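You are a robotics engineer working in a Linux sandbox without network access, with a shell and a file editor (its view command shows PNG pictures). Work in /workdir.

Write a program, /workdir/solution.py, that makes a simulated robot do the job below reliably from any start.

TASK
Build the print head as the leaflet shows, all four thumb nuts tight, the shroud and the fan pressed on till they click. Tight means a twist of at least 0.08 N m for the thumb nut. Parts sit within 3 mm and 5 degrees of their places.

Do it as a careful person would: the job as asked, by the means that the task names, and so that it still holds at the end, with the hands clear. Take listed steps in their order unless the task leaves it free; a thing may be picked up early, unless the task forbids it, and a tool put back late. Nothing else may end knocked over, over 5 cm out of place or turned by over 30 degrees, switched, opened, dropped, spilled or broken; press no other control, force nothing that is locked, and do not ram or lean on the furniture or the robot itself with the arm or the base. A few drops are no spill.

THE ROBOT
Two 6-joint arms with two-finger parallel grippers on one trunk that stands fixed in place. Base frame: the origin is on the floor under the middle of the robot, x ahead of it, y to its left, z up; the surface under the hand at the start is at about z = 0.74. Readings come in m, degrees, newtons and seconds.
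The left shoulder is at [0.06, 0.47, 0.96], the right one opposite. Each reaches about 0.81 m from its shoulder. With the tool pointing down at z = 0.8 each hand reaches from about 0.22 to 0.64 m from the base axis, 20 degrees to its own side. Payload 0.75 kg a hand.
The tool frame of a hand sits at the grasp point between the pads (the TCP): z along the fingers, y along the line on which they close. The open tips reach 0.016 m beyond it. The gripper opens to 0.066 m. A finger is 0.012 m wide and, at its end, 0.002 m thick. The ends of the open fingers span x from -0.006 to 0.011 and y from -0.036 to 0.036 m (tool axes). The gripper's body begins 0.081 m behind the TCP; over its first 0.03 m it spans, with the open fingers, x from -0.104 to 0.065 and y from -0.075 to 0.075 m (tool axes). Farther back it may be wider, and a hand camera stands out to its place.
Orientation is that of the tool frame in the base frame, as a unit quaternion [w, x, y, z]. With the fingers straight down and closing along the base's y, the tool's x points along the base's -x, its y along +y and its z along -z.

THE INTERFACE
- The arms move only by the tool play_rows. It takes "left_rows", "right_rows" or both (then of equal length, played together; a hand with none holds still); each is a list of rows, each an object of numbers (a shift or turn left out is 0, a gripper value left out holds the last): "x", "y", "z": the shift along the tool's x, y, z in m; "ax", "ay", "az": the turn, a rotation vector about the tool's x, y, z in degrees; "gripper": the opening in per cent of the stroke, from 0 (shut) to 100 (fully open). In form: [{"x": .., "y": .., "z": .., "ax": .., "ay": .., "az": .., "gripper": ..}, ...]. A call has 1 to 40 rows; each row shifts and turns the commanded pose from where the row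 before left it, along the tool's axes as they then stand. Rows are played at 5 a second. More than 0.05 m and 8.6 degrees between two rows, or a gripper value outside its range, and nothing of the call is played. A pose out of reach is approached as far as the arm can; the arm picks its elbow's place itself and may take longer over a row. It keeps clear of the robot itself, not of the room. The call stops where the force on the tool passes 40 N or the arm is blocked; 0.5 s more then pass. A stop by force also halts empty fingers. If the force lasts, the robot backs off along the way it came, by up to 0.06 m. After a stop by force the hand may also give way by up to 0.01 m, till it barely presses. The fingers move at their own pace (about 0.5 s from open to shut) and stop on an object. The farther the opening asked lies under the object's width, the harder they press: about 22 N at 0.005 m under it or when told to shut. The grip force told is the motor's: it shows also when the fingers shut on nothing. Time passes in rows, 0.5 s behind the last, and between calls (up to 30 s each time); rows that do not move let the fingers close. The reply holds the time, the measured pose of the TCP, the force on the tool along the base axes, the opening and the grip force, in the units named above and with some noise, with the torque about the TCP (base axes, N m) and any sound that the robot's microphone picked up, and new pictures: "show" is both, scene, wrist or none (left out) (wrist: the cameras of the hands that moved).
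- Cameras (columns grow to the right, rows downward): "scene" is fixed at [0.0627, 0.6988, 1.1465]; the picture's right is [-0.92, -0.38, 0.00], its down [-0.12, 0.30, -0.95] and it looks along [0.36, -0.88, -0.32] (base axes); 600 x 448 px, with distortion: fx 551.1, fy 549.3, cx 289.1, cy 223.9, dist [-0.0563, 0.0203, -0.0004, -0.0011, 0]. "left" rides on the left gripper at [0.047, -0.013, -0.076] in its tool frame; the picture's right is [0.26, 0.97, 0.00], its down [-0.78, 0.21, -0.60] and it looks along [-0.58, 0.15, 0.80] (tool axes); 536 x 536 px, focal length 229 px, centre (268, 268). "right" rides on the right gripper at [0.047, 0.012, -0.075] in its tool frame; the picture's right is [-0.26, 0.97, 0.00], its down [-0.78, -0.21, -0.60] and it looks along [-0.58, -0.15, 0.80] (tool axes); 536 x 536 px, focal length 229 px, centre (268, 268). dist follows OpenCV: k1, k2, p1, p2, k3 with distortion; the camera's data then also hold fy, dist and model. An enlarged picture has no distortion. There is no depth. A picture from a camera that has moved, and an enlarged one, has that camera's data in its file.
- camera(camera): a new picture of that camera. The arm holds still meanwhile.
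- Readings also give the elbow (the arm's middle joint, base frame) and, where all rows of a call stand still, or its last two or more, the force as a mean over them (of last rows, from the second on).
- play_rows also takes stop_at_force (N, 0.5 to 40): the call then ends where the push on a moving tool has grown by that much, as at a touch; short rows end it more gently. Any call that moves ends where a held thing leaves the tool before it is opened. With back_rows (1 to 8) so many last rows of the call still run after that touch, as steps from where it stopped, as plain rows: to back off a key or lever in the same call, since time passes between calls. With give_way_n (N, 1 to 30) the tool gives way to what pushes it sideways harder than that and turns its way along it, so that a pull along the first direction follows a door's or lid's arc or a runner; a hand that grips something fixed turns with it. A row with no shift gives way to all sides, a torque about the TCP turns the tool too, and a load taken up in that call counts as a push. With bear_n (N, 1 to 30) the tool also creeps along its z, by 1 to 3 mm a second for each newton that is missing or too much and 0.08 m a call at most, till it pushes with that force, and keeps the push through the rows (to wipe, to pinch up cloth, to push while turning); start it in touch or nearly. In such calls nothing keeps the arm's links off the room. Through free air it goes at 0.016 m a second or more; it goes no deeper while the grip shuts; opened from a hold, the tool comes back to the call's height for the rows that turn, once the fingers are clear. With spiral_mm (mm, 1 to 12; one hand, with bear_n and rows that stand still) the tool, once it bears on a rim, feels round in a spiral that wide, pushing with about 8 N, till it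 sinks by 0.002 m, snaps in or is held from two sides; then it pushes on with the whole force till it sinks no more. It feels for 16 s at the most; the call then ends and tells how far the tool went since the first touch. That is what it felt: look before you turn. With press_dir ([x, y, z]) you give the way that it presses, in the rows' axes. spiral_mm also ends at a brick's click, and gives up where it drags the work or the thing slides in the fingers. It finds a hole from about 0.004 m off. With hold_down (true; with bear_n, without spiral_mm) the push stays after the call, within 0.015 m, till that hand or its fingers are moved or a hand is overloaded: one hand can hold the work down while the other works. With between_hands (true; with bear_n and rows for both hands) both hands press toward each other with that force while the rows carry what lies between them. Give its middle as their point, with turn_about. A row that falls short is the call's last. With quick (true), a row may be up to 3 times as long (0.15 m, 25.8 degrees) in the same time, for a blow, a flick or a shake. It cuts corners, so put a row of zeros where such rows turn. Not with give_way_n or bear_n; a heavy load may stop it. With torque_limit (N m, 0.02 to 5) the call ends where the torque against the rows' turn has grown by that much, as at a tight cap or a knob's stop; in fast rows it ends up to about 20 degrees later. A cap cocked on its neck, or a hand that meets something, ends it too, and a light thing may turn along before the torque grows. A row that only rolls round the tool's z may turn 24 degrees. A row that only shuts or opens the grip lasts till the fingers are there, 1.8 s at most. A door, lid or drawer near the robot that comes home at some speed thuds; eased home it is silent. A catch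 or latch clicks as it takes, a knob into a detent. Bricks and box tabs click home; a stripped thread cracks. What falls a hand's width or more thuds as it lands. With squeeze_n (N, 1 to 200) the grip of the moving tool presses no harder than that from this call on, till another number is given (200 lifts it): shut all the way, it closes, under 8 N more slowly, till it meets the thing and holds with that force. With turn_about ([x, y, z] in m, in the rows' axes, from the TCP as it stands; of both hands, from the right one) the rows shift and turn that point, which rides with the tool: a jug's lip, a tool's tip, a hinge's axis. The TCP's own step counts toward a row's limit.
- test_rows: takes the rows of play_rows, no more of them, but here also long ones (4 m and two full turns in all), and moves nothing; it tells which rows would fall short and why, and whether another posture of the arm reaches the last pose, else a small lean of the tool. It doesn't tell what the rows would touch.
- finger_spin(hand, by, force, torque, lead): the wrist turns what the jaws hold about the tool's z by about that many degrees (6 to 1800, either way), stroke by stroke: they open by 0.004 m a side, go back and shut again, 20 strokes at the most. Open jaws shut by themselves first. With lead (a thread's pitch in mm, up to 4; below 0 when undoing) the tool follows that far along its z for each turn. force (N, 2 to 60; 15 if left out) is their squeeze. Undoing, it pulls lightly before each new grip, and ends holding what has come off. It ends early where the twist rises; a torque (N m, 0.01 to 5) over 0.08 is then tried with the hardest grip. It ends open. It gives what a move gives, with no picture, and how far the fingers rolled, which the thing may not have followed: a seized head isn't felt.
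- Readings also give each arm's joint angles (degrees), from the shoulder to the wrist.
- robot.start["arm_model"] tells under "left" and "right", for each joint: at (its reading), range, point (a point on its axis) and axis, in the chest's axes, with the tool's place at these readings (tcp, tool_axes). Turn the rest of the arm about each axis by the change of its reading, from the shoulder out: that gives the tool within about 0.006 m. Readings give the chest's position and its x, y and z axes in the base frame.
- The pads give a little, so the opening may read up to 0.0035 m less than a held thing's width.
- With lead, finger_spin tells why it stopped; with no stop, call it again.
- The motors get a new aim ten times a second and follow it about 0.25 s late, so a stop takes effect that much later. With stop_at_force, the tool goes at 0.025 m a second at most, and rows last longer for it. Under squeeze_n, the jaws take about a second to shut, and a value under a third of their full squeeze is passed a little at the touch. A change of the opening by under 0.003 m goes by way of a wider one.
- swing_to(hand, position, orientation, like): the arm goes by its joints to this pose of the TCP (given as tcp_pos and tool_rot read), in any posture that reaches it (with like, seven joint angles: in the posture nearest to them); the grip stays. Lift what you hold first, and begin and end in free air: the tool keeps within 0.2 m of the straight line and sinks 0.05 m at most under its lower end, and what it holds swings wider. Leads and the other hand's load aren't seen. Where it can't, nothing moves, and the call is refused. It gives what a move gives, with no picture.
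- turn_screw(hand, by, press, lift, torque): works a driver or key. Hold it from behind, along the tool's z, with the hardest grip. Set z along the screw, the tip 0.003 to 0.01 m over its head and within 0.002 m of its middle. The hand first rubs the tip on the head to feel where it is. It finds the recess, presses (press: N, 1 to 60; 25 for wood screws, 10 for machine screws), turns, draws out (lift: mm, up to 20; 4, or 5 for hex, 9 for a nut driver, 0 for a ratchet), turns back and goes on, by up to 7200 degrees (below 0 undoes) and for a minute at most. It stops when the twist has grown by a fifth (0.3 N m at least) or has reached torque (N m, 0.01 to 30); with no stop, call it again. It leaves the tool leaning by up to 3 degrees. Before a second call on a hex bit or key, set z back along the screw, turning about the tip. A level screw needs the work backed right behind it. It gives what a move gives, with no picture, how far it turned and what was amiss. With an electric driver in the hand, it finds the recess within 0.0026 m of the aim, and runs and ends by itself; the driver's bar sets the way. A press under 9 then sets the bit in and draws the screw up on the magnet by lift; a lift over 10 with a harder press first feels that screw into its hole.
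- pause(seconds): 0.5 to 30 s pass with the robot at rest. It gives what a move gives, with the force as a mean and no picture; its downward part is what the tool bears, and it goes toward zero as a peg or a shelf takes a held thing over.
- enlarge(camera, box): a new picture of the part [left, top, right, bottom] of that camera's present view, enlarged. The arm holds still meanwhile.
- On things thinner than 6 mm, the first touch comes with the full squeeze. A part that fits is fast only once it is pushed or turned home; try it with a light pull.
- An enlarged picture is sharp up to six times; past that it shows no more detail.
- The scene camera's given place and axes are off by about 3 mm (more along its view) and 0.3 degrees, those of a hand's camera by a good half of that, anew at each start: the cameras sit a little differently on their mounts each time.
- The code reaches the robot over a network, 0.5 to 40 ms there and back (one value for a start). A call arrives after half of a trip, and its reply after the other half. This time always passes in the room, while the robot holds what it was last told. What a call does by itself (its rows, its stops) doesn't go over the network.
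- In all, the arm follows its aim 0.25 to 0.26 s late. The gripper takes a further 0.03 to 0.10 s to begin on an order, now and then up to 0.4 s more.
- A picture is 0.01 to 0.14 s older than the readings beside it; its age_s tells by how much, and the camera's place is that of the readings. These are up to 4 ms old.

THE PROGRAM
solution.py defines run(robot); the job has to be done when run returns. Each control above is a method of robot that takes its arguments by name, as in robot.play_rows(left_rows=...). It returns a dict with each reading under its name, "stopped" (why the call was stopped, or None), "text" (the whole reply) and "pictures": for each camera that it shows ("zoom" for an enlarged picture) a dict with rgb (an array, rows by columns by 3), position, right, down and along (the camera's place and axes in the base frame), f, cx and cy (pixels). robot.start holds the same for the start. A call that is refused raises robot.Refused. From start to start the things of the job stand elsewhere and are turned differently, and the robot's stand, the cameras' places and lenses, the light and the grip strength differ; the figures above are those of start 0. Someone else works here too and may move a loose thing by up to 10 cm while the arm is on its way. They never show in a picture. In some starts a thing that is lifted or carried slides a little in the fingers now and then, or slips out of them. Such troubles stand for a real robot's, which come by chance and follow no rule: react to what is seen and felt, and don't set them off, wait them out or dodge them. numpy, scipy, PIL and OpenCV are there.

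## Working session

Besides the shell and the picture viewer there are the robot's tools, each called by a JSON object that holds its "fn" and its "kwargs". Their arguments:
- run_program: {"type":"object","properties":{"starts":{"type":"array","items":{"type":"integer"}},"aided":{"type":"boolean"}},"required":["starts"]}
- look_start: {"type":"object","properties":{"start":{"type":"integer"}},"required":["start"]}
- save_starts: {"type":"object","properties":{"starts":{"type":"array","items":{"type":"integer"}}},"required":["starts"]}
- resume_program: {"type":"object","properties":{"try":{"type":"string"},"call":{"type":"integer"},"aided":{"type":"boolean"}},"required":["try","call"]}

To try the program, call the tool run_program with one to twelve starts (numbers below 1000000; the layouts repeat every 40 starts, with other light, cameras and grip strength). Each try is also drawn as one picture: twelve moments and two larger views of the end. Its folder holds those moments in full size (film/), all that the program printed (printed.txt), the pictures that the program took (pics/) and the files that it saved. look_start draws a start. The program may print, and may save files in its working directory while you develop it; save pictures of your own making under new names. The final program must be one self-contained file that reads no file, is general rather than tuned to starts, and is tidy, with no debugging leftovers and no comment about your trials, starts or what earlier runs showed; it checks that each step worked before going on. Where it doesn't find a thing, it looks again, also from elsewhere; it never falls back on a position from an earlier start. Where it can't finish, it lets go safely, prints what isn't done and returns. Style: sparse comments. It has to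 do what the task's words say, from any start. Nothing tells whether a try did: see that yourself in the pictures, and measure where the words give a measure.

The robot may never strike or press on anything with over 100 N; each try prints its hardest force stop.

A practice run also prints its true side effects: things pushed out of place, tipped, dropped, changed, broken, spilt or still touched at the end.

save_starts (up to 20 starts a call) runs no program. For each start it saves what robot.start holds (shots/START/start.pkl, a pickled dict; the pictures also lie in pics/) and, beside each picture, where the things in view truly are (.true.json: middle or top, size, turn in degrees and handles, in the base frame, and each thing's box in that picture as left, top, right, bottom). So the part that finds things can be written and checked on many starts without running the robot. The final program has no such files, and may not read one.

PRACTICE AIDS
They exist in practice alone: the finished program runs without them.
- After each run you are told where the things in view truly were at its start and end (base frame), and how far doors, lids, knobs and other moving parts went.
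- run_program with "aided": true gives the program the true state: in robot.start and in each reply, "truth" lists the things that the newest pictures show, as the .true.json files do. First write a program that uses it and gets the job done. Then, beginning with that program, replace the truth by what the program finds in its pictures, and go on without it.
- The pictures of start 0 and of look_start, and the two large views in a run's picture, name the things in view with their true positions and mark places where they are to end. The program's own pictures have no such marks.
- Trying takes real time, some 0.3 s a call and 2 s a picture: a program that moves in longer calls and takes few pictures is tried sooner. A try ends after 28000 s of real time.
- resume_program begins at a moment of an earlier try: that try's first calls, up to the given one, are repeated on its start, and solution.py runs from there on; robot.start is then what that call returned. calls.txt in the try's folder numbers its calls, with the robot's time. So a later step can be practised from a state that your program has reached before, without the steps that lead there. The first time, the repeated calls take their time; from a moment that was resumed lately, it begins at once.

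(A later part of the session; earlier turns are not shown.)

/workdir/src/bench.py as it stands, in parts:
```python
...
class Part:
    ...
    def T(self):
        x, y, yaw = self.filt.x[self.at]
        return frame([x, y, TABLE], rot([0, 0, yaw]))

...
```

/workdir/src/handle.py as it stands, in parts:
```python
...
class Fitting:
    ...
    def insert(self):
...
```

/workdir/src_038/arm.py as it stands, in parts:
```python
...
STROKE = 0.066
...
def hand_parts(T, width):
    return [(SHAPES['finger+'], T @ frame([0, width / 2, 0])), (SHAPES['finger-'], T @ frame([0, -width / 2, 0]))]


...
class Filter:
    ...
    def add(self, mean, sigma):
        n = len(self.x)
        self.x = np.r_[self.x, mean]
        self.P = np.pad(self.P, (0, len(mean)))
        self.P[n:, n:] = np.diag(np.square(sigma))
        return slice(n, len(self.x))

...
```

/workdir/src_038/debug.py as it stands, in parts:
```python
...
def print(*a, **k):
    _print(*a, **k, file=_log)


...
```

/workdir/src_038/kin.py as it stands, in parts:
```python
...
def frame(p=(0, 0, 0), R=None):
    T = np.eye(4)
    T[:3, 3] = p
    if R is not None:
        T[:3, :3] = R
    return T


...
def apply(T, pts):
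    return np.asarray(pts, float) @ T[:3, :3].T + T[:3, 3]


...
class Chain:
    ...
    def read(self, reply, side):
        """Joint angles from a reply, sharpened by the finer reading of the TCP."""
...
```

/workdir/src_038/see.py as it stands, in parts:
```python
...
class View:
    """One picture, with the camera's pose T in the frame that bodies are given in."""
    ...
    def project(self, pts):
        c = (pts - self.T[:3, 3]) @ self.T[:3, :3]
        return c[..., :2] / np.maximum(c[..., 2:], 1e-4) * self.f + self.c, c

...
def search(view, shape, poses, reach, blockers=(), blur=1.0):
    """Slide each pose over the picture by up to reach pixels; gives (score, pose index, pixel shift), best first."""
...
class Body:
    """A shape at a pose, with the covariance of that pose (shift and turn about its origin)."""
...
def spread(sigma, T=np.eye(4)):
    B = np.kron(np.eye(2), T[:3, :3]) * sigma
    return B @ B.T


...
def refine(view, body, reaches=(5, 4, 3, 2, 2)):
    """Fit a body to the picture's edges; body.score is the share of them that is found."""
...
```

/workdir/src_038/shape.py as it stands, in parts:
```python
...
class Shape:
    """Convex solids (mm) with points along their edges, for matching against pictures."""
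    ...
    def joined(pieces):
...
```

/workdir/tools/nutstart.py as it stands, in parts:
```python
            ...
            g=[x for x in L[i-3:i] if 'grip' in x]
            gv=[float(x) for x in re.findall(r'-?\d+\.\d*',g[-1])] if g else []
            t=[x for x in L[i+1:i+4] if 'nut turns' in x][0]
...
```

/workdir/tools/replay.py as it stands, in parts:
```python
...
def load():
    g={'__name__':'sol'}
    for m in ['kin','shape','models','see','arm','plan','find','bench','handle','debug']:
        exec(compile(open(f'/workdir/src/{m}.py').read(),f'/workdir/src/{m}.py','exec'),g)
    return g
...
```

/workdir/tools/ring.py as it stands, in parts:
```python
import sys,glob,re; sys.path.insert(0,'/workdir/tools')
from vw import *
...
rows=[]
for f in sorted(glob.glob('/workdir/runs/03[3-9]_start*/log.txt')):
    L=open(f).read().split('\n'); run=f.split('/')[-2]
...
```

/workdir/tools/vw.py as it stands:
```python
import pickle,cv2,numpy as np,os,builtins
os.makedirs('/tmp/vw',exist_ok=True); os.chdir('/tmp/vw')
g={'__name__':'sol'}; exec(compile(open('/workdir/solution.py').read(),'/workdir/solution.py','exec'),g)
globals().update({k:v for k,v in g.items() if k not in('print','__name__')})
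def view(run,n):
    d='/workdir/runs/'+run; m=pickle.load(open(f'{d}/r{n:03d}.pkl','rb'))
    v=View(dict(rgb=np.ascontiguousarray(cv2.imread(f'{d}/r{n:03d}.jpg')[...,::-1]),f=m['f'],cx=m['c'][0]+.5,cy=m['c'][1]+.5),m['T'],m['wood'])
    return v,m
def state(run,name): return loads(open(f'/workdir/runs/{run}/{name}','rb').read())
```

```bash
cd /workdir; cat > tools/fing.py <<'EOF'
import sys,glob,json,time,re; sys.path.insert(0,'/workdir/tools')
from vw import *
np.set_printoptions(precision=2,suppress=True,linewidth=200)
tips = Shape.joined(hand_parts(np.eye(4), STROKE)); tips.weight = tips.weight * (tips.pts[:, 2] > -0.025)
def nominal(side):
    if side=='left': p,r,d,a=[0.047,-0.013,-0.076],[0.26,0.97,0],[-0.78,0.21,-0.6],[-0.58,0.15,0.8]
    return p
def fit(view,eye):
    view.T=eye; cov=spread([0.003]*3+[0.001]*3); tries=[]
    for along in np.arange(-0.0075,0.008,0.0025):
        ray=-eye[:3,3]+[0,0,.016]; ray=ray/np.linalg.norm(ray); T=frame(ray*along); uv,c=view.project(apply(T,[0,0,.005]))
        for _,_,shift in search(view,tips,[T],int(0.1*view.f),(),1.5):
            body=Body(tips,np.eye(4),cov); body.T=frame(view.ray(uv+shift)*c[2]+eye[:3,3]-[0,0,.005]); tries.append(refine(view,body))
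    return max(tries,key=lambda b:b.score)
for d in sorted(glob.glob('/workdir/runs/03[6-9]_start*')):
    if len(sys.argv)>1 and not any(a in d for a in sys.argv[1:]): continue
    L=[l for l in open(d+'/log.txt') if l.startswith('fingers')]
    if not L or not os.path.exists(d+'/pics/001_zoom.json'): continue
    m=pickle.load(open(d+'/r001.pkl','rb')); old=[float(x) for x in re.findall(r'-?\d+\.\d*',L[0].replace('float64',''))]
    eye=frame((np.array(old[2:5])+old[5:8])/2000)@m['eye']
    out=[];t=time.time()
    for f in sorted(glob.glob(d+'/pics/00*_zoom.json'))[:2]:
        pic=json.load(open(f)); pic['rgb']=np.ascontiguousarray(cv2.imread(f[:-4]+'png')[...,::-1])
        b=fit(View(pic,eye,m['wood']),eye); out+=[b.score,*b.T[:3,3]*1000]
    print(d[-11:],np.array(old[:5]),np.array(out),'%.1f'%(time.time()-t), '<<<' if abs(np.array(out[1:4])-old[2:5]).max()>.4 or abs(np.array(out[5:8])-old[5:8]).max()>.4 else '')
EOF
python3 tools/fing.py
```

```text
036_start19 [ 0.87  0.89  2.    1.4  -1.9 ] [ 0.9   1.99  1.42 -1.93  0.92  1.99  1.42 -1.95] 0.1 
036_start40 [ 0.86  0.93  0.3  -1.4  -0.3 ] [ 0.87  0.26 -1.4  -0.26  0.93  0.24 -1.4  -0.23] 0.1 
036_start42 [ 0.74  0.81 -4.8   0.5   2.2 ] [ 0.8  -4.83  0.56  2.18  0.86 -4.87  0.59  2.27] 0.1 
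036_start43 [ 0.73  0.79 -1.7   1.4   0.9 ] [ 0.78 -1.67  1.42  0.89  0.83 -1.72  1.46  1.  ] 0.1 
036_start44 [0.89 0.94 1.3  1.   2.6 ] [0.91 1.25 1.02 2.58 0.96 1.24 1.02 2.6 ] 0.1 
036_start45 [ 0.84  0.9  -1.9  -1.4   2.6 ] [ 0.84 -1.89 -1.39  2.61  0.9  -1.91 -1.39  2.59] 0.1 
036_start46 [ 0.87  0.84 -1.5   1.2   1.9 ] [ 0.87 -1.5   1.21  1.9   0.85 -1.51  1.22  1.89] 0.1 
036_start47 [ 0.8   0.78 -0.2  -1.   -4.  ] [ 0.84 -0.19 -0.97 -3.99  0.83 -0.2  -0.96 -3.98] 0.1 
036_start50 [0.88 0.89 0.9  0.7  0.1 ] [0.88 0.91 0.71 0.06 0.89 0.89 0.7  0.02] 0.1 
036_start51 [ 0.73  0.82  1.4   0.2  -0.8 ] [ 0.79  1.48  0.23 -0.71  0.88  1.46  0.23 -0.69] 0.1 
036_start56 [0.67 0.79 0.9  0.5  1.7 ] [0.73 0.89 0.54 1.52 0.83 0.89 0.53 1.6 ] 0.1 
/036_start8 [ 0.87  0.94  0.3  -0.8   1.7 ] [ 0.89  0.31 -0.78  1.66  0.97  0.3  -0.78  1.63] 0.1 
037_start41 [ 0.84  0.89 -1.   -0.1   2.8 ] [ 0.85 -0.99 -0.09  2.81  0.9  -1.01 -0.09  2.79] 0.1 
037_start43 [ 0.73  0.79 -1.7   1.4   0.9 ] [ 0.78 -1.71  1.42  0.9   0.84 -1.78  1.46  1.  ] 0.1 
037_start48 [ 0.91  0.96 -1.3  -0.5  -0.9 ] [ 0.91 -1.29 -0.49 -0.92  0.95 -1.3  -0.48 -0.9 ] 0.1 
037_start49 [ 0.88  0.89  1.3  -0.1  -2.9 ] [ 0.89  1.31 -0.04 -2.9   0.91  1.29 -0.02 -2.83] 0.1 
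037_start52 [ 0.84  0.89 -1.1   0.6  -1.6 ] [ 0.88 -1.08  0.63 -1.58  0.93 -1.08  0.63 -1.56] 0.1 
037_start53 [ 0.92  0.91 -1.1  -1.9   0.3 ] [ 0.91 -1.09 -1.91  0.29  0.92 -1.11 -1.9   0.3 ] 0.1 
037_start54 [ 0.82  0.91  2.3  -0.5  -1.8 ] [ 0.85  2.31 -0.5  -1.85  0.94  2.29 -0.46 -1.85] 0.1 
037_start55 [ 0.72  0.7  -1.    0.5   1.1 ] [ 0.77 -0.97  0.49  1.11  0.74 -1.01  0.48  1.19] 0.1 
037_start56 [0.67 0.79 0.9  0.5  1.6 ] [0.73 0.88 0.54 1.48 0.83 0.9  0.53 1.55] 0.1 
037_start57 [ 0.83  0.95 -0.6   1.9  -0.2 ] [ 0.84 -0.59  1.91 -0.16  0.95 -0.6   1.91 -0.2 ] 0.1 
037_start58 [ 0.81  0.92 -0.5   0.5  -0.5 ] [ 0.85 -0.46  0.53 -0.57  0.95 -0.49  0.53 -0.58] 0.1 
/037_start8 [ 0.87  0.96  0.3  -0.8   1.7 ] [ 0.89  0.31 -0.78  1.67  0.97  0.3  -0.78  1.63] 0.1 
038_start20 [ 0.89  0.9   3.2   0.6  -2.8 ] [ 0.89  3.18  0.6  -2.81  0.91  3.22  0.62 -3.01] 0.1 
038_start21 [ 0.89  0.89 -1.3   1.4   3.7 ] [ 0.9  -1.31  1.43  3.72  0.91 -1.31  1.42  3.7 ] 0.1 
038_start22 [ 0.93  0.96  0.7   0.9  -1.6 ] [ 0.94  0.7   0.9  -1.59  0.96  0.7   0.9  -1.59] 0.1 
038_start23 [ 0.94  0.91 -3.9  -0.4   2.3 ] [ 0.95 -3.89 -0.39  2.28  0.92 -3.91 -0.38  2.3 ] 0.1 
038_start24 [ 0.9   0.96 -2.2   1.4   1.2 ] [ 0.92 -2.2   1.43  1.16  0.97 -2.2   1.4   1.1 ] 0.1 
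038_start25 [ 0.82  0.88  1.1  -0.3   1.4 ] [ 0.83  1.11 -0.31  1.37  0.89  1.1  -0.29  1.41] 0.1 
038_start26 [ 0.85  0.87 -0.4   0.8   0.7 ] [ 0.85 -0.39  0.82  0.67  0.88 -0.4   0.82  0.64] 0.1 
038_start27 [ 0.88  0.86  0.3  -1.6  -0.6 ] [ 0.92  0.26 -1.58 -0.68  0.89  0.24 -1.57 -0.72] 0.1 
038_start28 [ 0.74  0.8   1.6   0.4  -0.1 ] [ 0.82  1.6   0.43 -0.2   0.87  1.6   0.44 -0.15] 0.1 
038_start29 [ 0.85  0.89 -1.5   1.5   1.7 ] [ 0.88 -1.48  1.52  1.73  0.92 -1.51  1.54  1.68] 0.1 
038_start83 [ 0.88  0.85 -0.1  -0.1  -2.4 ] [ 0.9  -0.13 -0.09 -2.41  0.88 -0.17 -0.08 -2.33] 0.1 
038_start98 [ 0.64  0.72 -2.1  -0.3   0.6 ] [ 0.66 -1.04 -1.64 -3.73  0.72 -2.12 -0.29  0.58] 0.1 <<<
039_start63 [ 0.91  0.89  0.9   1.1  -4.3 ] [ 0.94  0.91  1.13 -4.32  0.94  0.91  1.12 -4.35] 0.1 
039_start64 [ 0.88  0.97 -0.6  -2.8   1.6 ] [ 0.88 -0.6  -2.78  1.62  0.98 -0.6  -2.8   1.57] 0.1 
039_start65 [ 0.84  0.88 -0.1  -0.5   2.1 ] [ 0.84 -0.09 -0.45  2.14  0.89 -0.11 -0.42  2.16] 0.1 
039_start67 [ 0.84  0.84 -2.2  -0.3   1.4 ] [ 0.87 -2.19 -0.27  1.3   0.88 -2.21 -0.26  1.35] 0.1 
039_start68 [ 0.91  0.95  1.4  -1.3  -4.6 ] [ 0.92  1.4  -1.29 -4.6   0.96  1.4  -1.3  -4.63] 0.1 
039_start85 [ 0.78  0.83 -0.3  -1.3  -3.3 ] [ 0.81 -0.29 -1.27 -3.26  0.86 -0.3  -1.27 -3.29] 0.1 
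039_start86 [ 0.5   0.47 -0.3   0.4  -5.4 ] [ 0.87 -3.88  4.07  3.46  0.83 -3.9   4.09  3.43] 0.1 <<<
039_start87 [ 0.87  0.89  2.3   1.8  -0.8 ] [ 0.9   2.3   1.83 -0.87  0.91  2.3   1.82 -0.91] 0.1 
039_start89 [ 0.9   0.91 -1.5   0.7   1.9 ] [ 0.92 -1.5   0.72  1.86  0.93 -1.49  0.73  1.87] 0.1 
039_start90 [ 0.8   0.85  1.5  -2.   -1.2 ] [ 0.83  1.52 -1.97 -1.21  0.88  1.51 -1.98 -1.17] 0.1 
039_start94 [ 0.83  0.93 -2.2  -0.8  -0.7 ] [ 0.83 -2.19 -0.79 -0.71  0.93 -2.2  -0.79 -0.68] 0.1 
039_start95 [ 0.81  0.88 -0.5  -3.3   1.5 ] [ 0.82 -0.5  -3.28  1.5   0.87 -0.5  -3.3   1.49] 0.1 
```

```bash
cd /workdir; cat > /tmp/c.py <<'EOF'
import glob,re
PASS = {'plate': 0.42, 'mount': 0.45, 'hotend': 0.35, 'shroud': 0.45, 'fan': 0.45, 'wheel': 0.5, 'nut': 0.5, 'round': 0.45, 'hex': 0.45}
seen=set()
for f in sorted(glob.glob('/workdir/runs/03[3-9]_start*/log.txt')):
    L=open(f).read().split('\n')
    for i,l in enumerate(L):
        if l.startswith('   spot'):
            for k,s,n,c,su in re.findall(r'(\w+) (\d\.\d+)/(\d+) c(\d\.\d+) s(\d+)',L[i+1]):
                at=[round(float(x)/20)*20 for x in re.findall(r'-?\d+\.',l)]
                if float(s)>PASS[k]+.15 and float(c)<=.6 and (f,k,*at) not in seen:
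                    seen.add((f,k,*at)); print(f.split('/')[-2],l[12:26],k,s,n,c,su,L[i+1].split()[1])
EOF
python3 /tmp/c.py; echo; n=$(grep -n '== pick hotend' runs/039_start64/log.txt | head -1 | cut -d: -f1); sed -n "$n,\$p" runs/039_start64/log.txt | grep -v settle | cut -c1-170 | head -50
```

```text
036_start19  [638.  44.] [ round 0.63 17 0.00 0 72
036_start40  [ 360. -213.] round 0.84 17 0.00 0 86
036_start40  [ 408. -193.] round 0.73 19 0.00 0 89
036_start40  [ 597. -198.] round 0.92 15 0.00 0 127
036_start42  [542.  24.] [ plate 0.63 223 0.41 13 2
036_start56  [512. 104.] [ plate 0.76 400 0.46 8 2
037_start48  [ 620. -212.] wheel 0.93 98 0.56 0 84
037_start49  [602. 295.] [ mount 0.91 400 0.27 7 3
037_start49  [ 665. -237.] wheel 0.87 96 0.38 0 55
037_start8  [562.  98.] [ plate 0.58 378 0.43 1 2
038_start20  [202. 109.] [ round 0.80 106 0.00 0 14
038_start20  [342. -96.] [ round 0.78 11 0.00 0 33
038_start22  [533.  76.] [ round 0.91 8 0.00 0 36
038_start27  [473. 163.] [ hex 0.85 93 0.00 1 16
038_start27  [650. -86.] [ hex 0.72 9 0.00 0 627
039_start63  [ 426. -204.] round 0.88 13 0.00 0 57
039_start67  [469. 166.] [ hex 0.88 93 0.00 1 20
039_start87  [548. 222.] [ mount 0.90 400 0.47 2 3
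039_start89  [579. 305.] [ mount 0.82 400 0.31 10 3
039_start89  [519. 142.] [ hex 0.84 93 0.00 3 14
039_start89  [598. 308.] [ mount 0.90 400 0.31 3 32
039_start89  [596. 316.] [ mount 0.89 400 0.43 3 44
039_start94  [258. 336.] [ hex 0.79 93 0.00 5 23
039_start95  [202. -58.] [ wheel 0.80 102 0.50 11 8
039_start95  [ 331. -199.] round 0.76 17 0.00 0 124
039_start95  [192. -50.] [ wheel 0.80 102 0.50 0 167

== pick hotend [467.19 285.89] left tilt 0 0 width 0.022 clock 857
   pic 241 (call 719, 864 s) plate 0.67/260 s2 [0.0, 0.7, 0.9]; hotend 0.58/211 s0 [-0.3, -0.4, -0.3] +0/0
   pic 242 (call 722, 866 s) plate 0.59/221 s4 [0.4, 1.2, 1.3]; hotend 0.50/231 s1 [0.3, -0.2, -0.0] +0/0
    TRUE hotend [0.465, 0.287, 0.751] yaw -75.0 tilt 0 [0.74, 0.762] mine [467.3 285.5 740. ]
    closed 0.0209 [-0.39  0.25  0.88  0.23  0.11 -0.1 ]
  STOP left stopped in row 9 (left hand): the held thing left the tool; the commanded pose is now the measured one
Trying again: the hotend slipped out.
   pic 243 (call 729, 877 s) plate 0.75/400 s1 [0.1, -0.9, 0.4] +0/0
   spot pic  [412. 378.] ['hotend']
   pic 244 (call 730, 877 s) hotend 0.53/202 c1.00 s2 +0/0
  found hotend [412.29 368.74] -68 0.53 1.00
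  gather ['hotend']
   pic 245 (call 732, 879 s) plate 0.66/400 s1 [0.1, 0.4, 0.9]; hotend 0.63/242 s1 [-0.0, -0.5, -0.3] +0/0
== pick hotend [412.24 368.47] left tilt 0 0 width 0.022 clock 879
   pic 246 (call 734, 884 s) plate 0.56/211 s0 [0.4, 0.3, 0.2]; hotend 0.54/237 s1 [-0.9, -0.4, -0.8] +0/0
   pic 247 (call 736, 886 s) plate 0.52/79 s0 [0.3, 0.2, -0.1]; hotend 0.51/209 s0 [-0.2, -0.1, -0.4] +0/0
    TRUE hotend [0.409, 0.369, 0.751] yaw -67.0 tilt 0 [0.74, 0.762] mine [411.6 368.4 740. ]
    closed 0.0209 [-0.1   0.32 -0.03 -0.02 -0.05 -0.03]
  STOP left stopped in row 4 (left hand): the held thing left the tool; the commanded pose is now the measured one
Trying again: the hotend slipped out.
   pic 248 (call 743, 897 s) plate 0.67/400 s1 [0.1, -0.4, 0.6]; shroud 0.72/103 s1 [-0.3, -0.6, -0.5] +0/0
   spot pic  [408. 386.] ['hotend']
   pic 249 (call 744, 897 s) hotend 0.55/242 c0.94 s5 +0/0
  found hotend [405.7  383.38] -90 0.55 0.94
   spot pic  [531. 556.] ['hotend']
   pic 250 (call 745, 897 s) hotend 0.27/214 c0.11 s2 +0/0
  gather ['hotend']
   pic 251 (call 747, 899 s) plate 0.64/400 s1 [0.3, 0.4, 0.6]; hotend 0.73/194 s0 [0.3, 0.1, -0.6] +0/0
== pick hotend [405.73 383.35] left tilt 0 0 width 0.022 clock 899
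   pic 252 (call 749, 905 s) plate 0.80/93 s0 [0.5, 0.1, -0.3]; hotend 0.52/237 s1 [-0.5, 0.3, -0.6] +0/0
   pic 253 (call 751, 906 s) hotend 0.48/208 s0 [-0.3, -0.1, -0.4] +0/0
    TRUE hotend [0.403, 0.384, 0.751] yaw -90.0 tilt 0 [0.74, 0.762] mine [405.3 383.7 740. ]
    closed 0.0209 [-0.97  0.02 -0.75  0.01  0.45  0.21]
   pic 254 (call 756, 915 s) plate 0.75/400 s1 [-0.0, -0.5, 0.7]; shroud 0.80/21 s0 [-0.1, -0.1, -0.5] +0/0
    grip 0.53/193 s1 [ 2.29 -0.09 28.59] moved [ 1.89 -0.1  -0.14  0.15  1.04  0.08] w 0.0209
   pic 255 (call 757, 915 s) plate 0.79/191 s3 [-0.4, -0.0, 0.4] +0/0
   pic 256 (call 760, 918 s) plate 0.76/400 s1 [0.2, -0.0, -0.1]; shroud 0.79/22 s0 [-0.0, -0.0, -0.3] +0/0
    off [-0.41 -0.09  4.26 -0.05  0.19 -0.08] press -0.2 [ 0.18 -0.07  2.64]
   pic 257 (call 763, 921 s) plate 0.76/400 s1 [0.3, 0.2, -0.0]; shroud 0.72/23 s0 [0.0, 0.1, -0.2] +0/0
    grip 0.54/192 s0 [ 2.53 -0.15 28.22] moved [ 0.24 -0.06 -0.37  0.09  0.52 -0.08] w 0.0209
   pic 258 (call 764, 921 s) plate 0.77/146 s2 [-0.0, -0.3, -0.0] +0/0
    off [ 0.2  -0.09  1.35  0.05  0.37  0.08] press 2.4 [ 2.01 -1.03  5.48]
    bear 8 press 8.8 [ 5.5 -4.2 12.3]
   pic 259 (call 773, 931 s) plate 0.69/400 s0 [-0.3, -0.3, 0.2] +0/0
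    rests 0.56/157 c0.88 above 2.3 [ 0.09 -0.02  2.07  0.32  0.23 -0.02]
   pic 260 (call 774, 931 s) plate 0.67/400 s1 [-0.2, -0.0, 0.2] +0/0
    TRUE hotend [0.451, 0.166, 0.784] yaw 50.0 tilt 0 [0.773, 0.795] mine [451.7 165.2 773.3]
    TRUE plate [0.452, 0.165, 0.76] yaw 50.0 tilt 0 [0.74, 0.78] mine [454.  163.3 740. ]
== pick shroud [563.18  10.14] left tilt 38 0 width 0.046 clock 931
   pic 261 (call 776, 934 s) shroud 0.82/206 s0 [-0.4, 0.6, 0.1] +0/0
```

```bash
cd /workdir; grep -h across runs/039*/log.txt | awk '{printf "%s ", $2}'; echo; grep -B14 -A1 pull runs/039_start89/log.txt | grep -E 'settle|off|across|pull|grip' | cut -c1-140; for s in 67 90; do grep -B9 -A1 pull runs/039_start$s/log.txt | grep -E 'settle|off|across|pull|grip' | cut -c1-140; done;  grep -B14 'missed the nut' runs/039_start94/log.txt | cut -c1-150
```

```text
0.29 0.14 0.21 0.36 0.38 0.23 0.29 0.15 0.07 0.55 0.48 0.24 0.58 0.12 0.15 3.01 0.20 0.32 0.20 0.10 0.28 0.28 0.39 0.16 0.58 0.21 0.41 0.15 0.59 0.27 1.01 0.25 1.38 1.47 0.31 2.50 0.12 0.22 0.08 7.38 0.42 0.34 0.39 0.37 0.27 0.63 
    settle [  0.98   2.45 -22.24   0.23  -0.58   0.15]
    settle [ 0.03  0.76 -1.5   0.39 -0.39 -0.25]
    settle [ 0.    0.77 -2.2   0.43 -0.34 -0.25]
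    settle [ 0.28  0.76 -1.14  0.03  0.03 -0.4 ]
    settle [ 1.03 -1.14  0.54 -0.3  -0.2   0.18]
    settle [-0.21  0.1   1.41  0.14  0.16 -0.33]
    grip 0.84/57 s0 [ 2.65  0.18 21.63] moved [ 0.02 -0.01 -0.08 -0.01 -0.15 -0.  ] w 0.0182
    off [ 1.55 -0.91  7.31 -0.31 -0.33 -0.  ] press 3.8 [-2.7  2.   6.4]
    across 1.01
    settle [-0.    0.   11.   -0.01  0.    0.  ]
    settle [-1.66  1.25 -1.09  0.3   0.44 -0.06]
    pull 0.7048503911983024 False
    grip 0.85/57 s1 [ 2.08  0.2  21.63] moved [-0.57  0.02  0.   -0.06 -2.14 -0.  ] w 0.0182
    settle [ 0.95 -0.2   1.42  0.36 -0.55 -0.2 ]
    settle [ 0.77 -0.57  1.19  0.33 -0.58 -0.22]
    settle [ 0.84 -0.89  2.18  0.31 -0.66  0.14]
    settle [ 0.43  0.16  2.61  0.32 -0.42  0.12]
    settle [ 0.45  0.57 -1.43 -0.09  0.24  0.11]
    settle [ 0.    0.1  -1.41  0.03  0.44 -0.1 ]
    grip 0.83/59 s0 [-0.81 -0.02 16.5 ] moved [ 0.03 -0.   -0.03 -0.05  0.02  0.02] w 0.0181
    off [ 2.24 -0.96  7.43 -0.04 -0.33  0.15] press 4.3 [-9.7  4.9  6.3]
    across 1.38
    settle [-0. -0. 11.  0. -0.  0.]
    settle [-1.08  1.1  -1.21  0.18  0.25  0.02]
    pull 0.5947030169885914 False
    grip 0.82/59 s0 [-1.13 -0.02 16.47] moved [-0.32 -0.   -0.04 -0.01 -0.51 -0.02] w 0.0181
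    settle [-2.59  1.   -3.78 -0.03  0.3  -0.06]
    settle [ 0.94 -0.54  1.52 -0.03 -0.33  0.03]
    settle [ 0.72 -1.01  2.25 -0.03 -0.34 -0.27]
    settle [ 0.38 -0.57  1.14  0.1  -0.05  0.07]
    settle [-0.08 -0.19 -0.05  0.18  0.09  0.08]
    grip 0.79/61 s0 [-1.05  0.01 16.47] moved [ 0.08  0.03  0.   -0.1   0.22 -0.  ] w 0.0181
    off [ 2.46 -1.33  7.8  -0.38 -0.87 -0.58] press 4.9 [-6.5  2.2  7.2]
    across 1.47
    settle [-0.   -0.01 11.    0.   -0.    0.  ]
    settle [-1.14  1.   -2.02  0.2   0.25 -0.01]
    settle [ 0.95 -0.25  1.31 -0.07 -0.16  0.01]
    pull 0.6534743385580689 False
    grip 0.80/61 s0 [-1.06  0.03 16.48] moved [-0.01  0.02  0.01 -0.11 -0.02  0.01] w 0.0181
    settle [ 0.31  0.79 -0.69  0.4   0.01 -0.01]
    settle [ 0.71  0.57 -0.28  0.33 -0.06  0.01]
    settle [ 0.43 -0.6   0.67  0.06 -0.06  0.04]
    settle [ 0.43 -0.48  0.82  0.04 -0.06 -0.29]
    settle [ 1.14  0.67  1.21  0.05 -0.04 -0.02]
    settle [-0.38  0.37  1.34  0.    0.34  0.02]
    grip 0.83/57 s0 [ 0.19  0.02 19.08] moved [-0.03  0.02 -0.05  0.02 -0.45 -0.04] w 0.0179
    off [ 3.02 -1.41  6.85 -0.18 -0.48 -0.06] press 4.5 [-3.   2.9  7.1]
    across 2.50
    settle [-0.   -0.   10.99  0.    0.   -0.  ]
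    settle [-2.27  1.36 -2.14  0.4   0.57 -0.03]
    settle [ 1.67 -1.21  0.21 -0.17 -0.42 -0.11]
    pull 0.7366972480840366 False
    grip 0.83/57 s0 [ 0.18 -0.03 19.05] moved [-0.01 -0.05 -0.02 -0.03 -0.15  0.02] w 0.0179
    settle [ 0.03 -0.4  -0.73  0.34 -0.37  0.11]
    grip 0.79/59 s0 [ 1.31  0.08 17.7 ] moved [ 0.25  0.07 -0.21  0.1   0.08 -0.06] w 0.0179
    off [ 1.9   3.42  7.27  0.63 -0.19 -0.23] press 7.3 [ 3.1  4.9 10.5]
    across 3.01
    settle [-0.    0.01 11.   -0.   -0.   -0.  ]
    settle [-0.9  -1.52 -3.53 -0.3   0.34 -0.02]
    settle [-0.62 -0.58 -0.57 -0.37  0.16 -0.15]
    pull 0.68639463660519 False
    grip 0.85/59 s0 [ 0.57 -0.   17.6 ] moved [-0.74 -0.08 -0.1  -0.1  -0.08 -0.03] w 0.0179
    grip 0.87/57 s7 [ 0.97  0.08 19.4 ] moved [-0.14  0.08 -0.13  0.12 -5.76  0.01] w 0.0178
    off [ 1.91  7.08  6.19 -3.32  4.13  0.12] press 5.9 [ 7.8 14.2  9.7]
    across 7.38
    settle [-0.    0.01 10.99 -0.    0.    0.  ]
    settle [ -0.97  -0.14 -11.42  -0.71   0.61   0.01]
    settle [ 1.47  1.31  0.9   0.12 -0.28  0.05]
    pull 0.779543975987817 False
    grip 0.90/57 s1 [ 0.51 -0.   19.65] moved [-0.45 -0.08  0.25 -0.1  -1.64 -0.01] w 0.0178
   pic 198 (call 661, 772 s) plate 0.71/400 s2 [0.4, 0.2, 0.3] +0/0
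    nut turns 5.99 plate turned -3.5 [('car', [0.339, 0.01, 0.76], 45.0, 0), ('thu', [0.332, -0.039, 0.779], 88.0, 0)]
== pick nut [625.15  24.53] left tilt 44 0 width 0.019399999999999997 clock 772
   pic 199 (call 664, 782 s) shroud 0.76/164 s2 [-2.0, 0.2, 0.4]; nut 0.89/69 s0 [-0.2, 0.1, -0.0] +0/0
    settle [  0.75  -4.43 -16.9   -0.82  -0.78   0.15]
    settle [ 0.1   0.27  2.99 -0.02 -0.25 -0.31]
   pic 200 (call 666, 783 s) shroud 0.65/64 s2 [-0.6, 0.5, 0.9]; nut 0.86/69 s1 [0.0, -0.1, -0.4] +0/0
    settle [-0.03  0.13 -2.4   0.13  0.02 -0.06]
    settle [-1.93  1.3  -4.24  0.26  0.25 -0.06]
    settle [-1.28 -1.4   0.37  0.01  0.12 -0.54]
    settle [ 0.65 -0.83  2.84 -0.24 -0.06 -0.18]
    settle [-2.45  2.08 -4.96  0.39  0.44 -0.14]
    TRUE nut [0.623, 0.02, 0.745] yaw 144.0 tilt 0 [0.74, 0.75] mine [624.8  24.4 740. ]
    closed 0.0371 [-2.45  2.08 -4.96  0.39  0.44 -0.14]
Trying again: the fingers missed the nut.
```

```bash
cd /workdir; wc -l src/*.py; ls; ls tools; cat tools/fing.py; cat tools/sub.py; cat tools/build.py
```

```text
   344 src/arm.py
   105 src/base.py
   240 src/bench.py
   137 src/debug.py
   127 src/find.py
   462 src/handle.py
   177 src/job.py
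   133 src/kin.py
   132 src/models.py
   212 src/plan.py
   197 src/see.py
   122 src/shape.py
   110 src/t1.py
    35 src/t10.py
    18 src/t2.py
    19 src/t3.py
   144 src/t4.py
   191 src/t5.py
    21 src/t6.py
    26 src/t7.py
    33 src/t8.py
    86 src/t9.py
  3071 total
cal0.pkl
cal12.pkl
cal5.pkl
exp1.py
exp2.py
exp3.py
fit1.pkl
o1.txt
pics
runs
shots
solution.py
src
src_038
start0
tools
view
an1.py
an2.py
an3.py
an4.py
an5.py
an6.py
an7.py
an8.py
bias.py
blob1.py
build.py
colours.py
det.py
dev.py
fake.py
fing.py
fit1.py
fit2.py
fit3.py
fit4.py
keep.py
lay.py
meas.py
mont.py
nutfit.py
nutstart.py
nutstart2.py
ov.py
par.py
par_asm.py
par_mount.py
par_plate.py
par_small.py
rect.py
replay.py
ring.py
spc.py
stats.py
sub.py
sv.py
turns.py
vw.py
why.py
why2.py
zs.py
zs2.py
zs3.py
zs4.py
import sys,glob,json,time,re; sys.path.insert(0,'/workdir/tools')
from vw import *
np.set_printoptions(precision=2,suppress=True,linewidth=200)
tips = Shape.joined(hand_parts(np.eye(4), STROKE)); tips.weight = tips.weight * (tips.pts[:, 2] > -0.025)
def nominal(side):
    if side=='left': p,r,d,a=[0.047,-0.013,-0.076],[0.26,0.97,0],[-0.78,0.21,-0.6],[-0.58,0.15,0.8]
    return p
def fit(view,eye):
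    view.T=eye; cov=spread([0.003]*3+[0.001]*3); tries=[]
    for along in np.arange(-0.0075,0.008,0.0025):
        ray=-eye[:3,3]+[0,0,.016]; ray=ray/np.linalg.norm(ray); T=frame(ray*along); uv,c=view.project(apply(T,[0,0,.005]))
        for _,_,shift in search(view,tips,[T],int(0.1*view.f),(),1.5):
            body=Body(tips,np.eye(4),cov); body.T=frame(view.ray(uv+shift)*c[2]+eye[:3,3]-[0,0,.005]); tries.append(refine(view,body))
    return max(tries,key=lambda b:b.score)
for d in sorted(glob.glob('/workdir/runs/03[6-9]_start*')):
    if len(sys.argv)>1 and not any(a in d for a in sys.argv[1:]): continue
    L=[l for l in open(d+'/log.txt') if l.startswith('fingers')]
    if not L or not os.path.exists(d+'/pics/001_zoom.json'): continue
    m=pickle.load(open(d+'/r001.pkl','rb')); old=[float(x) for x in re.findall(r'-?\d+\.\d*',L[0].replace('float64',''))]
    eye=frame((np.array(old[2:5])+old[5:8])/2000)@m['eye']
    out=[];t=time.time()
    for f in sorted(glob.glob(d+'/pics/00*_zoom.json'))[:2]:
        pic=json.load(open(f)); pic['rgb']=np.ascontiguousarray(cv2.imread(f[:-4]+'png')[...,::-1])
        b=fit(View(pic,eye,m['wood']),eye); out+=[b.score,*b.T[:3,3]*1000]
    print(d[-11:],np.array(old[:5]),np.array(out),'%.1f'%(time.time()-t), '<<<' if abs(np.array(out[1:4])-old[2:5]).max()>.4 or abs(np.array(out[5:8])-old[5:8]).max()>.4 else '')
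def sub(name, pairs):
    path=name if name.startswith('/') else f'/workdir/src/{name}.py'
    s=open(path).read()
    for a,b in pairs:
        if isinstance(a,tuple):
            assert s.count(a[0])==1,(path,a[0],s.count(a[0]))
            i=s.index(a[0]); j=s.index(a[1],i) if a[1] else len(s); s=s[:i]+b+s[j:]
        else:
            assert s.count(a)==1,(path,a,s.count(a))
            s=s.replace(a,b)
    open(path,'w').write(s)
"""build.py dev [state.pkl] | build.py final"""
import sys,re,base64,zlib,os
main=sys.argv[1]
mods=['kin','shape','models','see','arm','plan','find','bench','handle']
src=''.join(open(f'/workdir/src/{m}.py').read().rstrip('\n')+'\n' for m in mods)
job=open('/workdir/src/job.py').read()
if main=='final':
    src='\n'.join(l[4:-9] if l.endswith('#DEDENT') else l for l in (src+job).split('\n') if not l.endswith('#DBG'))
else:
    src+=open('/workdir/src/debug.py').read()
    src+='\nSTATE = %r\n'%([base64.b64encode(zlib.compress(open(f,'rb').read())) for f in sys.argv[2:]])
    src+=job
    if main!='dev': src+=open(f'/workdir/src/{main}.py').read()
compile(src,'solution.py','exec')
open('/workdir/solution.py','w').write(src)
print(len(src.split('\n')),'lines')
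```

```bash
cd /workdir; cat src/arm.py
```

```text
TABLE = 0.74
STROKE = 0.066
DOWN = np.diag([-1.0, 1, -1])
UP = np.array([0, 0, 1.0])
BULK = np.array([(0, 0.047, -0.07, 1), (0, -0.047, -0.07, 1), (0.029, 0, -0.09, 1)])


def shifted(T, d):
    return frame(d) @ T


def turned(yaw):
    return frame(R=rot([0, 0, yaw]))


def heading(T):
    return np.arctan2(T[1, 0], T[0, 0])


def camera_pose(pic):
    return frame(pic['position'], Rotation.from_matrix(np.array([pic['right'], pic['down'], pic['along']]).T).as_matrix())


def opening(width):
    return {'gripper': float(np.clip(width / STROKE * 100, 0, 100))}


def body_gap(T):
    """How far hands at these poses keep from the robot's own sloping front."""
    p = T[..., :3, :] @ BULK.T
    return (p[..., 0, :] + 0.2 * np.minimum(p[..., 2, :] - 0.83, 0.045)).min(-1) - 0.205


def hand_parts(T, width):
    return [(SHAPES['finger+'], T @ frame([0, width / 2, 0])), (SHAPES['finger-'], T @ frame([0, -width / 2, 0]))]


class Setback(Exception):
    """Something went otherwise than planned; a fresh look may put it right."""


class Filter:
    """A Kalman filter over the errors of both arms and the places of the parts."""

    def __init__(self):
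        self.x, self.P = np.zeros(0), np.zeros((0, 0))

    def add(self, mean, sigma):
        n = len(self.x)
        self.x = np.r_[self.x, mean]
        self.P = np.pad(self.P, (0, len(mean)))
        self.P[n:, n:] = np.diag(np.square(sigma))
        return slice(n, len(self.x))

    def reset(self, at, mean, sigma):
        self.x[at], self.P[at], self.P[:, at] = mean, 0, 0
        self.loosen(at, sigma)

    def loosen(self, at, sigma):
        self.P[at, at] += np.diag(np.square(sigma))

    def fade(self, at, keep, sigma):
        self.x[at] *= keep
        self.P[at] *= keep
        self.P[:, at] *= keep
        self.loosen(at, sigma * np.sqrt(1 - keep ** 2))

    def update(self, H, info, pull):
        PH = self.P @ H.T
        K = PH @ np.linalg.inv(np.eye(len(H)) + info @ H @ PH)
        self.x += K @ pull
        self.P -= K @ info @ PH.T
        self.P = (self.P + self.P.T) / 2


class Arm:
    """One arm: where its hand truly is, and moves that make up for the joints' friction."""

    GIVE = np.radians([0.66, 0.66, 0.34, 0.9, 0.87, 2])
    LOADED = 0.22
    LOCAL = np.r_[[0.0009] * 3, [0.004] * 3]

    def __init__(self, robot, side, filt):
        self.robot, self.side, self.filt = robot, side, filt
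        self.chain = Chain(robot.start, side)
        self.sign = 1 if side == 'left' else -1
        self.shoulder = self.chain.points[1]
        self.aim = None
        self.take(robot.start)
        self.q_seen = self.q
        self.q_mid = self.chain.ik(frame([0.42, 0.18 * self.sign, TABLE + 0.06], rot([0, 0, -0.7 * self.sign]) @ DOWN), self.q)
        self.mid, self.J_mid = self.chain.jacobian(self.q_mid)
        self.offsets = filt.add(np.zeros(6), np.radians([0.7, 0.7, 1.2, 2.5, 2.5, 3]))
        self.shift = filt.add(np.zeros(3), [0.004] * 3)
        self.mounting = filt.add(np.zeros(6), [0.0008] * 3 + [0.003] * 3)
        self.local = filt.add(np.zeros(6), self.LOCAL)
        pic = robot.start['pictures'][side]
        self.eye = inv(self.chain.fk(self.q)) @ camera_pose(pic)
        self.lens = pic['f'], np.array([pic['cx'], pic['cy']]), np.array(pic['rgb'].shape[1::-1])
        self.wood, self.held, self.parked, self.snaps, self.pops = None, None, False, 0, 0

    def model(self):
        x = self.filt.x
        dq, local, mount = x[self.offsets], x[self.local], x[self.mounting]
        shift = x[self.shift] + local[:3] + self.mid[:3, 3] - self.chain.fk(self.q_mid + dq)[:3, 3]
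        return dq, shift, rot(local[3:]), frame(mount[:3], rot(mount[3:]))

    def pose(self, q=None):
        dq, shift, R, mount = self.model()
        T = self.chain.fk((self.q if q is None else q) + dq)
        return frame(T[:3, 3] + shift, R @ T[:3, :3]) @ mount

    def slopes(self, point):
        """How the hand's true pose, taken at a point, changes with the filter's state."""
        T, J = self.chain.jacobian(self.q + self.filt.x[self.offsets])
        H = np.zeros((6, len(self.filt.x)))
        H[:, self.offsets] = J
        H[:3, self.offsets] -= self.J_mid[:3]
        H[:3, self.shift] = np.eye(3)
        H[:, self.mounting] = np.kron(np.eye(2), T[:3, :3])
        H[:, self.local] = np.eye(6)
        H[:3] += np.cross(H[3:].T, point - T[:3, 3]).T
        return H

    def solve(self, goal, margin=0.0, near=None):
        """Joint readings that bring the hand to a true pose, or None; the wrist is flipped if that is nearer to near."""
        dq, shift, R, mount = self.model()
        T = goal @ inv(mount)
        q = self.chain.closed_ik(frame(T[:3, 3] - shift, R.T @ T[:3, :3]), margin)
        if q is None:
            return None
        if near is not None and abs(q[3] - near[3]) > np.pi / 2 and abs(q[4]) < 0.7:
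            q[3:] = q[3] - np.pi * np.sign(q[3] - near[3]), -q[4], q[5] + np.pi
        q = q - dq
        q[5] = (q[5] + np.pi) % (2 * np.pi) - np.pi
        room = np.minimum(q - self.chain.limits[:, 0], self.chain.limits[:, 1] - q)
        clear = not margin or body_gap(self.chain.fk(q)) > margin + 0.003
        return q if clear and room.min() > 0.015 + 3.5 * margin else None

    def take(self, reply):
        """Keep the readings; the torques tell how far each joint's command, its aim, is ahead of it."""
        side = self.side
        self.q, self.width = self.chain.read(reply, side), reply[side + '_grip_width']
        self.force = np.array(reply.get(side + '_mean force', reply[side + '_force']))
        _, points, axes = self.chain.links(self.q)
        self.torques = -np.r_[np.cross(axes, points[4] - points)[:3] @ self.force, axes[3:] @ reply[side + '_ft_torque']]
        felt = self.q + self.lag(self.torques)
        known = self.aim is not None and not reply.get('stopped') and np.abs(felt - self.aim).max() < 0.03
        self.aim = 0.55 * felt + 0.45 * self.aim if known else felt
        return reply

    def lag(self, torques):
        soft = np.clip(self.GIVE * torques, *self.dead_band(self.q) * 1.25)
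        return soft + (self.GIVE * torques - soft) * self.LOADED

    def dead_band(self, q):
        """How far each joint's command must lead, backward and forward, for it to slide."""
        r = self.lever(q)
        return np.radians([[-0.14, -0.34 - 2.41 * r, -0.44, -0.05, -0.18, -0.11], [0.14, 0.22 + 1.19 * r, 0.33, 0.05, 0.18, 0.11]])

    def lever(self, q):
        points = self.chain.links(q)[1]
        return np.linalg.norm((points[4] - points[1])[:2])

    @property
    def press(self):
        """The force with which the hand bears down, once it has been sent downward."""
        return (self.torques[1] - 1.15 * self.dead_band(self.q)[1, 1] / self.GIVE[1]) / self.lever(self.q)

    def play(self, rows, **kw):
        self.parked = False
        reply = self.take(self.robot.play_rows(**{self.side + '_rows': rows}, **kw))
        stopped, heard = reply['stopped'], str(reply.get('heard'))
        self.snaps, self.pops = self.snaps + heard.count('snap'), self.pops + heard.count('pop')
        if stopped:  #DBG
            print('  STOP', self.side, stopped)  #DBG
        if self.held and self.width < self.held.width / 2:
            kind, self.held = self.held.kind, None
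            raise Setback('the %s slipped out' % kind)
        return not stopped

    def rows(self, aims):
        rows = []
        for a, b in zip([self.aim] + aims, aims):
            e = gap(self.chain.fk(b), self.chain.fk(a))
            n = int(max(np.linalg.norm(e[:3]) / 0.046, np.linalg.norm(e[3:]) / 0.145, np.abs(b - a).max() / 0.145)) + 1
            poses = [self.chain.fk(q) for q in np.linspace(a, b, n + 1)]
            for A, B in zip(poses, poses[1:]):
                D = inv(A) @ B
                rows.append(dict(zip(('x', 'y', 'z', 'ax', 'ay', 'az'), np.r_[D[:3, 3], np.degrees(rotvec(D[:3, :3]))].tolist())))
        return rows

    def send(self, rows, aim, **kw):
        for i in range(0, len(rows), 40):
            self.aim = aim
            if not self.play(rows[i:i + 40], **kw):
                return False
        return True

    def follow(self, path, grip=None, still=2, **kw):
        """Go through joint readings, one to a row; each joint is led by its dead band."""
        slack, last, aims = self.aim - self.q, self.q, []
        before = self.q, self.torques, self.aim  #DBG
        for q in path:
            going = np.abs(q - last) > np.radians(0.03)
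            slack = np.where(going, np.where(q > last, *self.dead_band(q)[::-1]), slack)
            last = np.where(going, q, last)
            aims.append(last + slack)
        rows = self.rows(aims)
        if grip is not None:
            rows[0].update(opening(grip))
        done = self.send(rows + [{}] * still, aims[-1], **kw)
        dbg.move(self, before, path, [before[2]] + aims, still, 0)  #DBG
        return done

    def lean(self, force, then=()):
        """Bear straight down on what the hand touches, or with no force take the weight off it; more rows may follow."""
        torques = -self.chain.jacobian(self.q)[1][2] * force
        torques[1] += bool(force) * 1.15 * self.dead_band(self.q)[1, 1] / self.GIVE[1]
        aim = self.q + self.lag(torques)
        return self.send(self.rows([aim]) + list(then), aim)

    def bear(self, force):
        """Lean on what the hand touches till the press is there."""
        self.lean(force)
        for _ in range(4):
            missing = force - self.press
            if abs(missing) < 1.5 + force / 20:
                break
            aim = self.aim - 0.35 * self.GIVE * self.chain.jacobian(self.q)[1][2] * missing
            self.send(self.rows([aim]), aim)
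        print('    bear', force, 'press %.1f' % self.press, self.force)  #DBG

    def line(self, goal, step):
        """Joint readings along a straight line to a true pose."""
        start, path = self.pose(), [self.q]
        e = gap(goal, start)
        n = int(max(np.linalg.norm(e[:3]) / step, np.linalg.norm(e[3:]) / 0.12)) + 1
        for t in np.arange(1, n + 1) / n:
            q = self.solve(frame(start[:3, 3] + e[:3] * t, rot(e[3:] * t) @ start[:3, :3]), near=path[-1])
            path += [] if q is None else [q]
        return path[1:]

    def move(self, goal, step=0.015, **kw):
        path = self.line(goal, step)
        return bool(path) and self.follow(path, **kw)

    def miss(self, goal, point):
        now = self.pose()
        return np.r_[apply(goal, point) - apply(now, point), gap(goal, now)[3:]]

    def nudge(self, goal, point):
        """A small level correction, made with the joints that have little friction."""
        T, J = self.chain.jacobian(self.q)
        J[:3] += np.cross(J[3:].T, T[:3, :3] @ point).T
        w, free = np.r_[5000, 5000, 0, 100, 100, 300], [0, 3, 4, 5]
        A = np.vstack([J[:, free] * w[:, None], np.diag([300, 100, 100, 60])])
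        q = self.q.copy()
        q[free] += np.linalg.lstsq(A, np.r_[self.miss(goal, point) * w, np.zeros(4)], rcond=None)[0]
        return self.follow([q])

    def settle(self, goal, point, across=0.0007, height=0.0015, lean=0.025, tries=8):
        for left in range(tries, -1, -1):
            e = self.miss(goal, point)
            print('    settle', (e * MM).round(2))  #DBG
            level = abs(e[2]) < height and np.abs(e[3:]).max() < lean
            if level and np.hypot(*e[:2]) < across:
                return True
            if left:
                self.nudge(goal, point) if level and np.hypot(*e[:2]) < 0.003 else self.move(goal)
        return False

    @property
    def twist(self):
        """The clockwise torque of the last joint, its own friction included."""
        return self.torques[5] * self.chain.clockwise

    @property
    def wound(self):
        return self.q[5] * self.chain.clockwise

    def roll(self, turn, step=23.9, before=(), after=(), **kw):
        """Turn the last joint alone, clockwise."""
        n = int(abs(np.degrees(turn)) / step) + 1
        rows = [*before, *[{'az': np.degrees(turn) / n}] * n, *after]
        return self.send(rows, self.aim + np.eye(6)[5] * turn * self.chain.clockwise, **kw)

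    def jaws(self, width, **kw):
        return self.play([opening(width)], **kw)

    def picture(self, box=None):
        if box is None:
            pic = self.robot.camera(camera=self.side)['pictures'][self.side]
        else:
            pic = self.robot.enlarge(camera=self.side, box=[int(v) for v in box])['pictures']['zoom']
        e = gap(self.chain.fk(self.q), self.chain.fk(self.q_seen))
        keep = np.exp(-np.linalg.norm(e[:3]) / 0.15 - np.linalg.norm(e[3:]) / 2 - 0.01)
        self.filt.fade(self.local, keep, self.LOCAL)
        self.q_seen = self.q
        view = View(pic, self.pose() @ self.eye, self.wood)
        if self.wood is None and box is None:
            self.wood = view.wood
        return view

    def box_around(self, points, least=80):
        """A square of the hand's picture that holds points given in the hand's frame."""
        c = apply(inv(self.eye), points)
        f, centre, size = self.lens
        uv = c[:, :2] / c[:, 2:] * f + centre
        half = min(max(least / 2, np.ptp(uv, axis=0).max() / 2 + 10), size.min() / 2)
        mid = np.clip((uv.min(0) + uv.max(0)) / 2, half, size - half)
        return np.r_[mid - half, mid + half]

    def box_at(self, point, radius):
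        return self.box_around(apply(inv(self.pose()), point + radius * np.vstack([np.eye(3), -np.eye(3)])), 90)

    def blockers(self, T=None, margin=0.001):
        T = self.pose() if T is None else T
        out = [(shape, F, margin) for shape, F in hand_parts(T, self.width)]
        if self.held:
            out.append((self.held.shape, T @ self.held.grip, 0.0015))
        return out

    def fit_fingers(self, views):
        """Find how the camera truly sits to the fingers, from pictures of the open hand."""
        tips = Shape.joined([(shape, T) for shape, T in hand_parts(np.eye(4), STROKE)])
        tips.weight = tips.weight * (tips.pts[:, 2] > -0.025)
        fits = []
        for view in views:
            T, view.T = view.T, self.eye
            tries = []
            for z in (-0.004, 0, 0.004):
                for x, y in ((0, 0), (0.002, 0), (-0.002, 0), (0, 0.002), (0, -0.002)):
                    body = Body(tips, np.eye(4), spread([0.003] * 3 + [0.001] * 3))
                    body.T = frame([x - z / 2, y, z])
                    tries.append(refine(view, body))
            fits.append(max(tries, key=lambda b: b.score))
            view.T = T
        best = max(b.score for b in fits)
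        error = np.median([gap(b.T, np.eye(4)) for b in fits if b.score > best - 0.1], axis=0)
        print('fingers', self.side, [round(b.score, 2) for b in fits], (np.array([b.T[:3, 3] for b in fits]) * 1000).round(1).tolist())  #DBG
        self.eye = inv(frame(error[:3], rot(error[3:]))) @ self.eye
```

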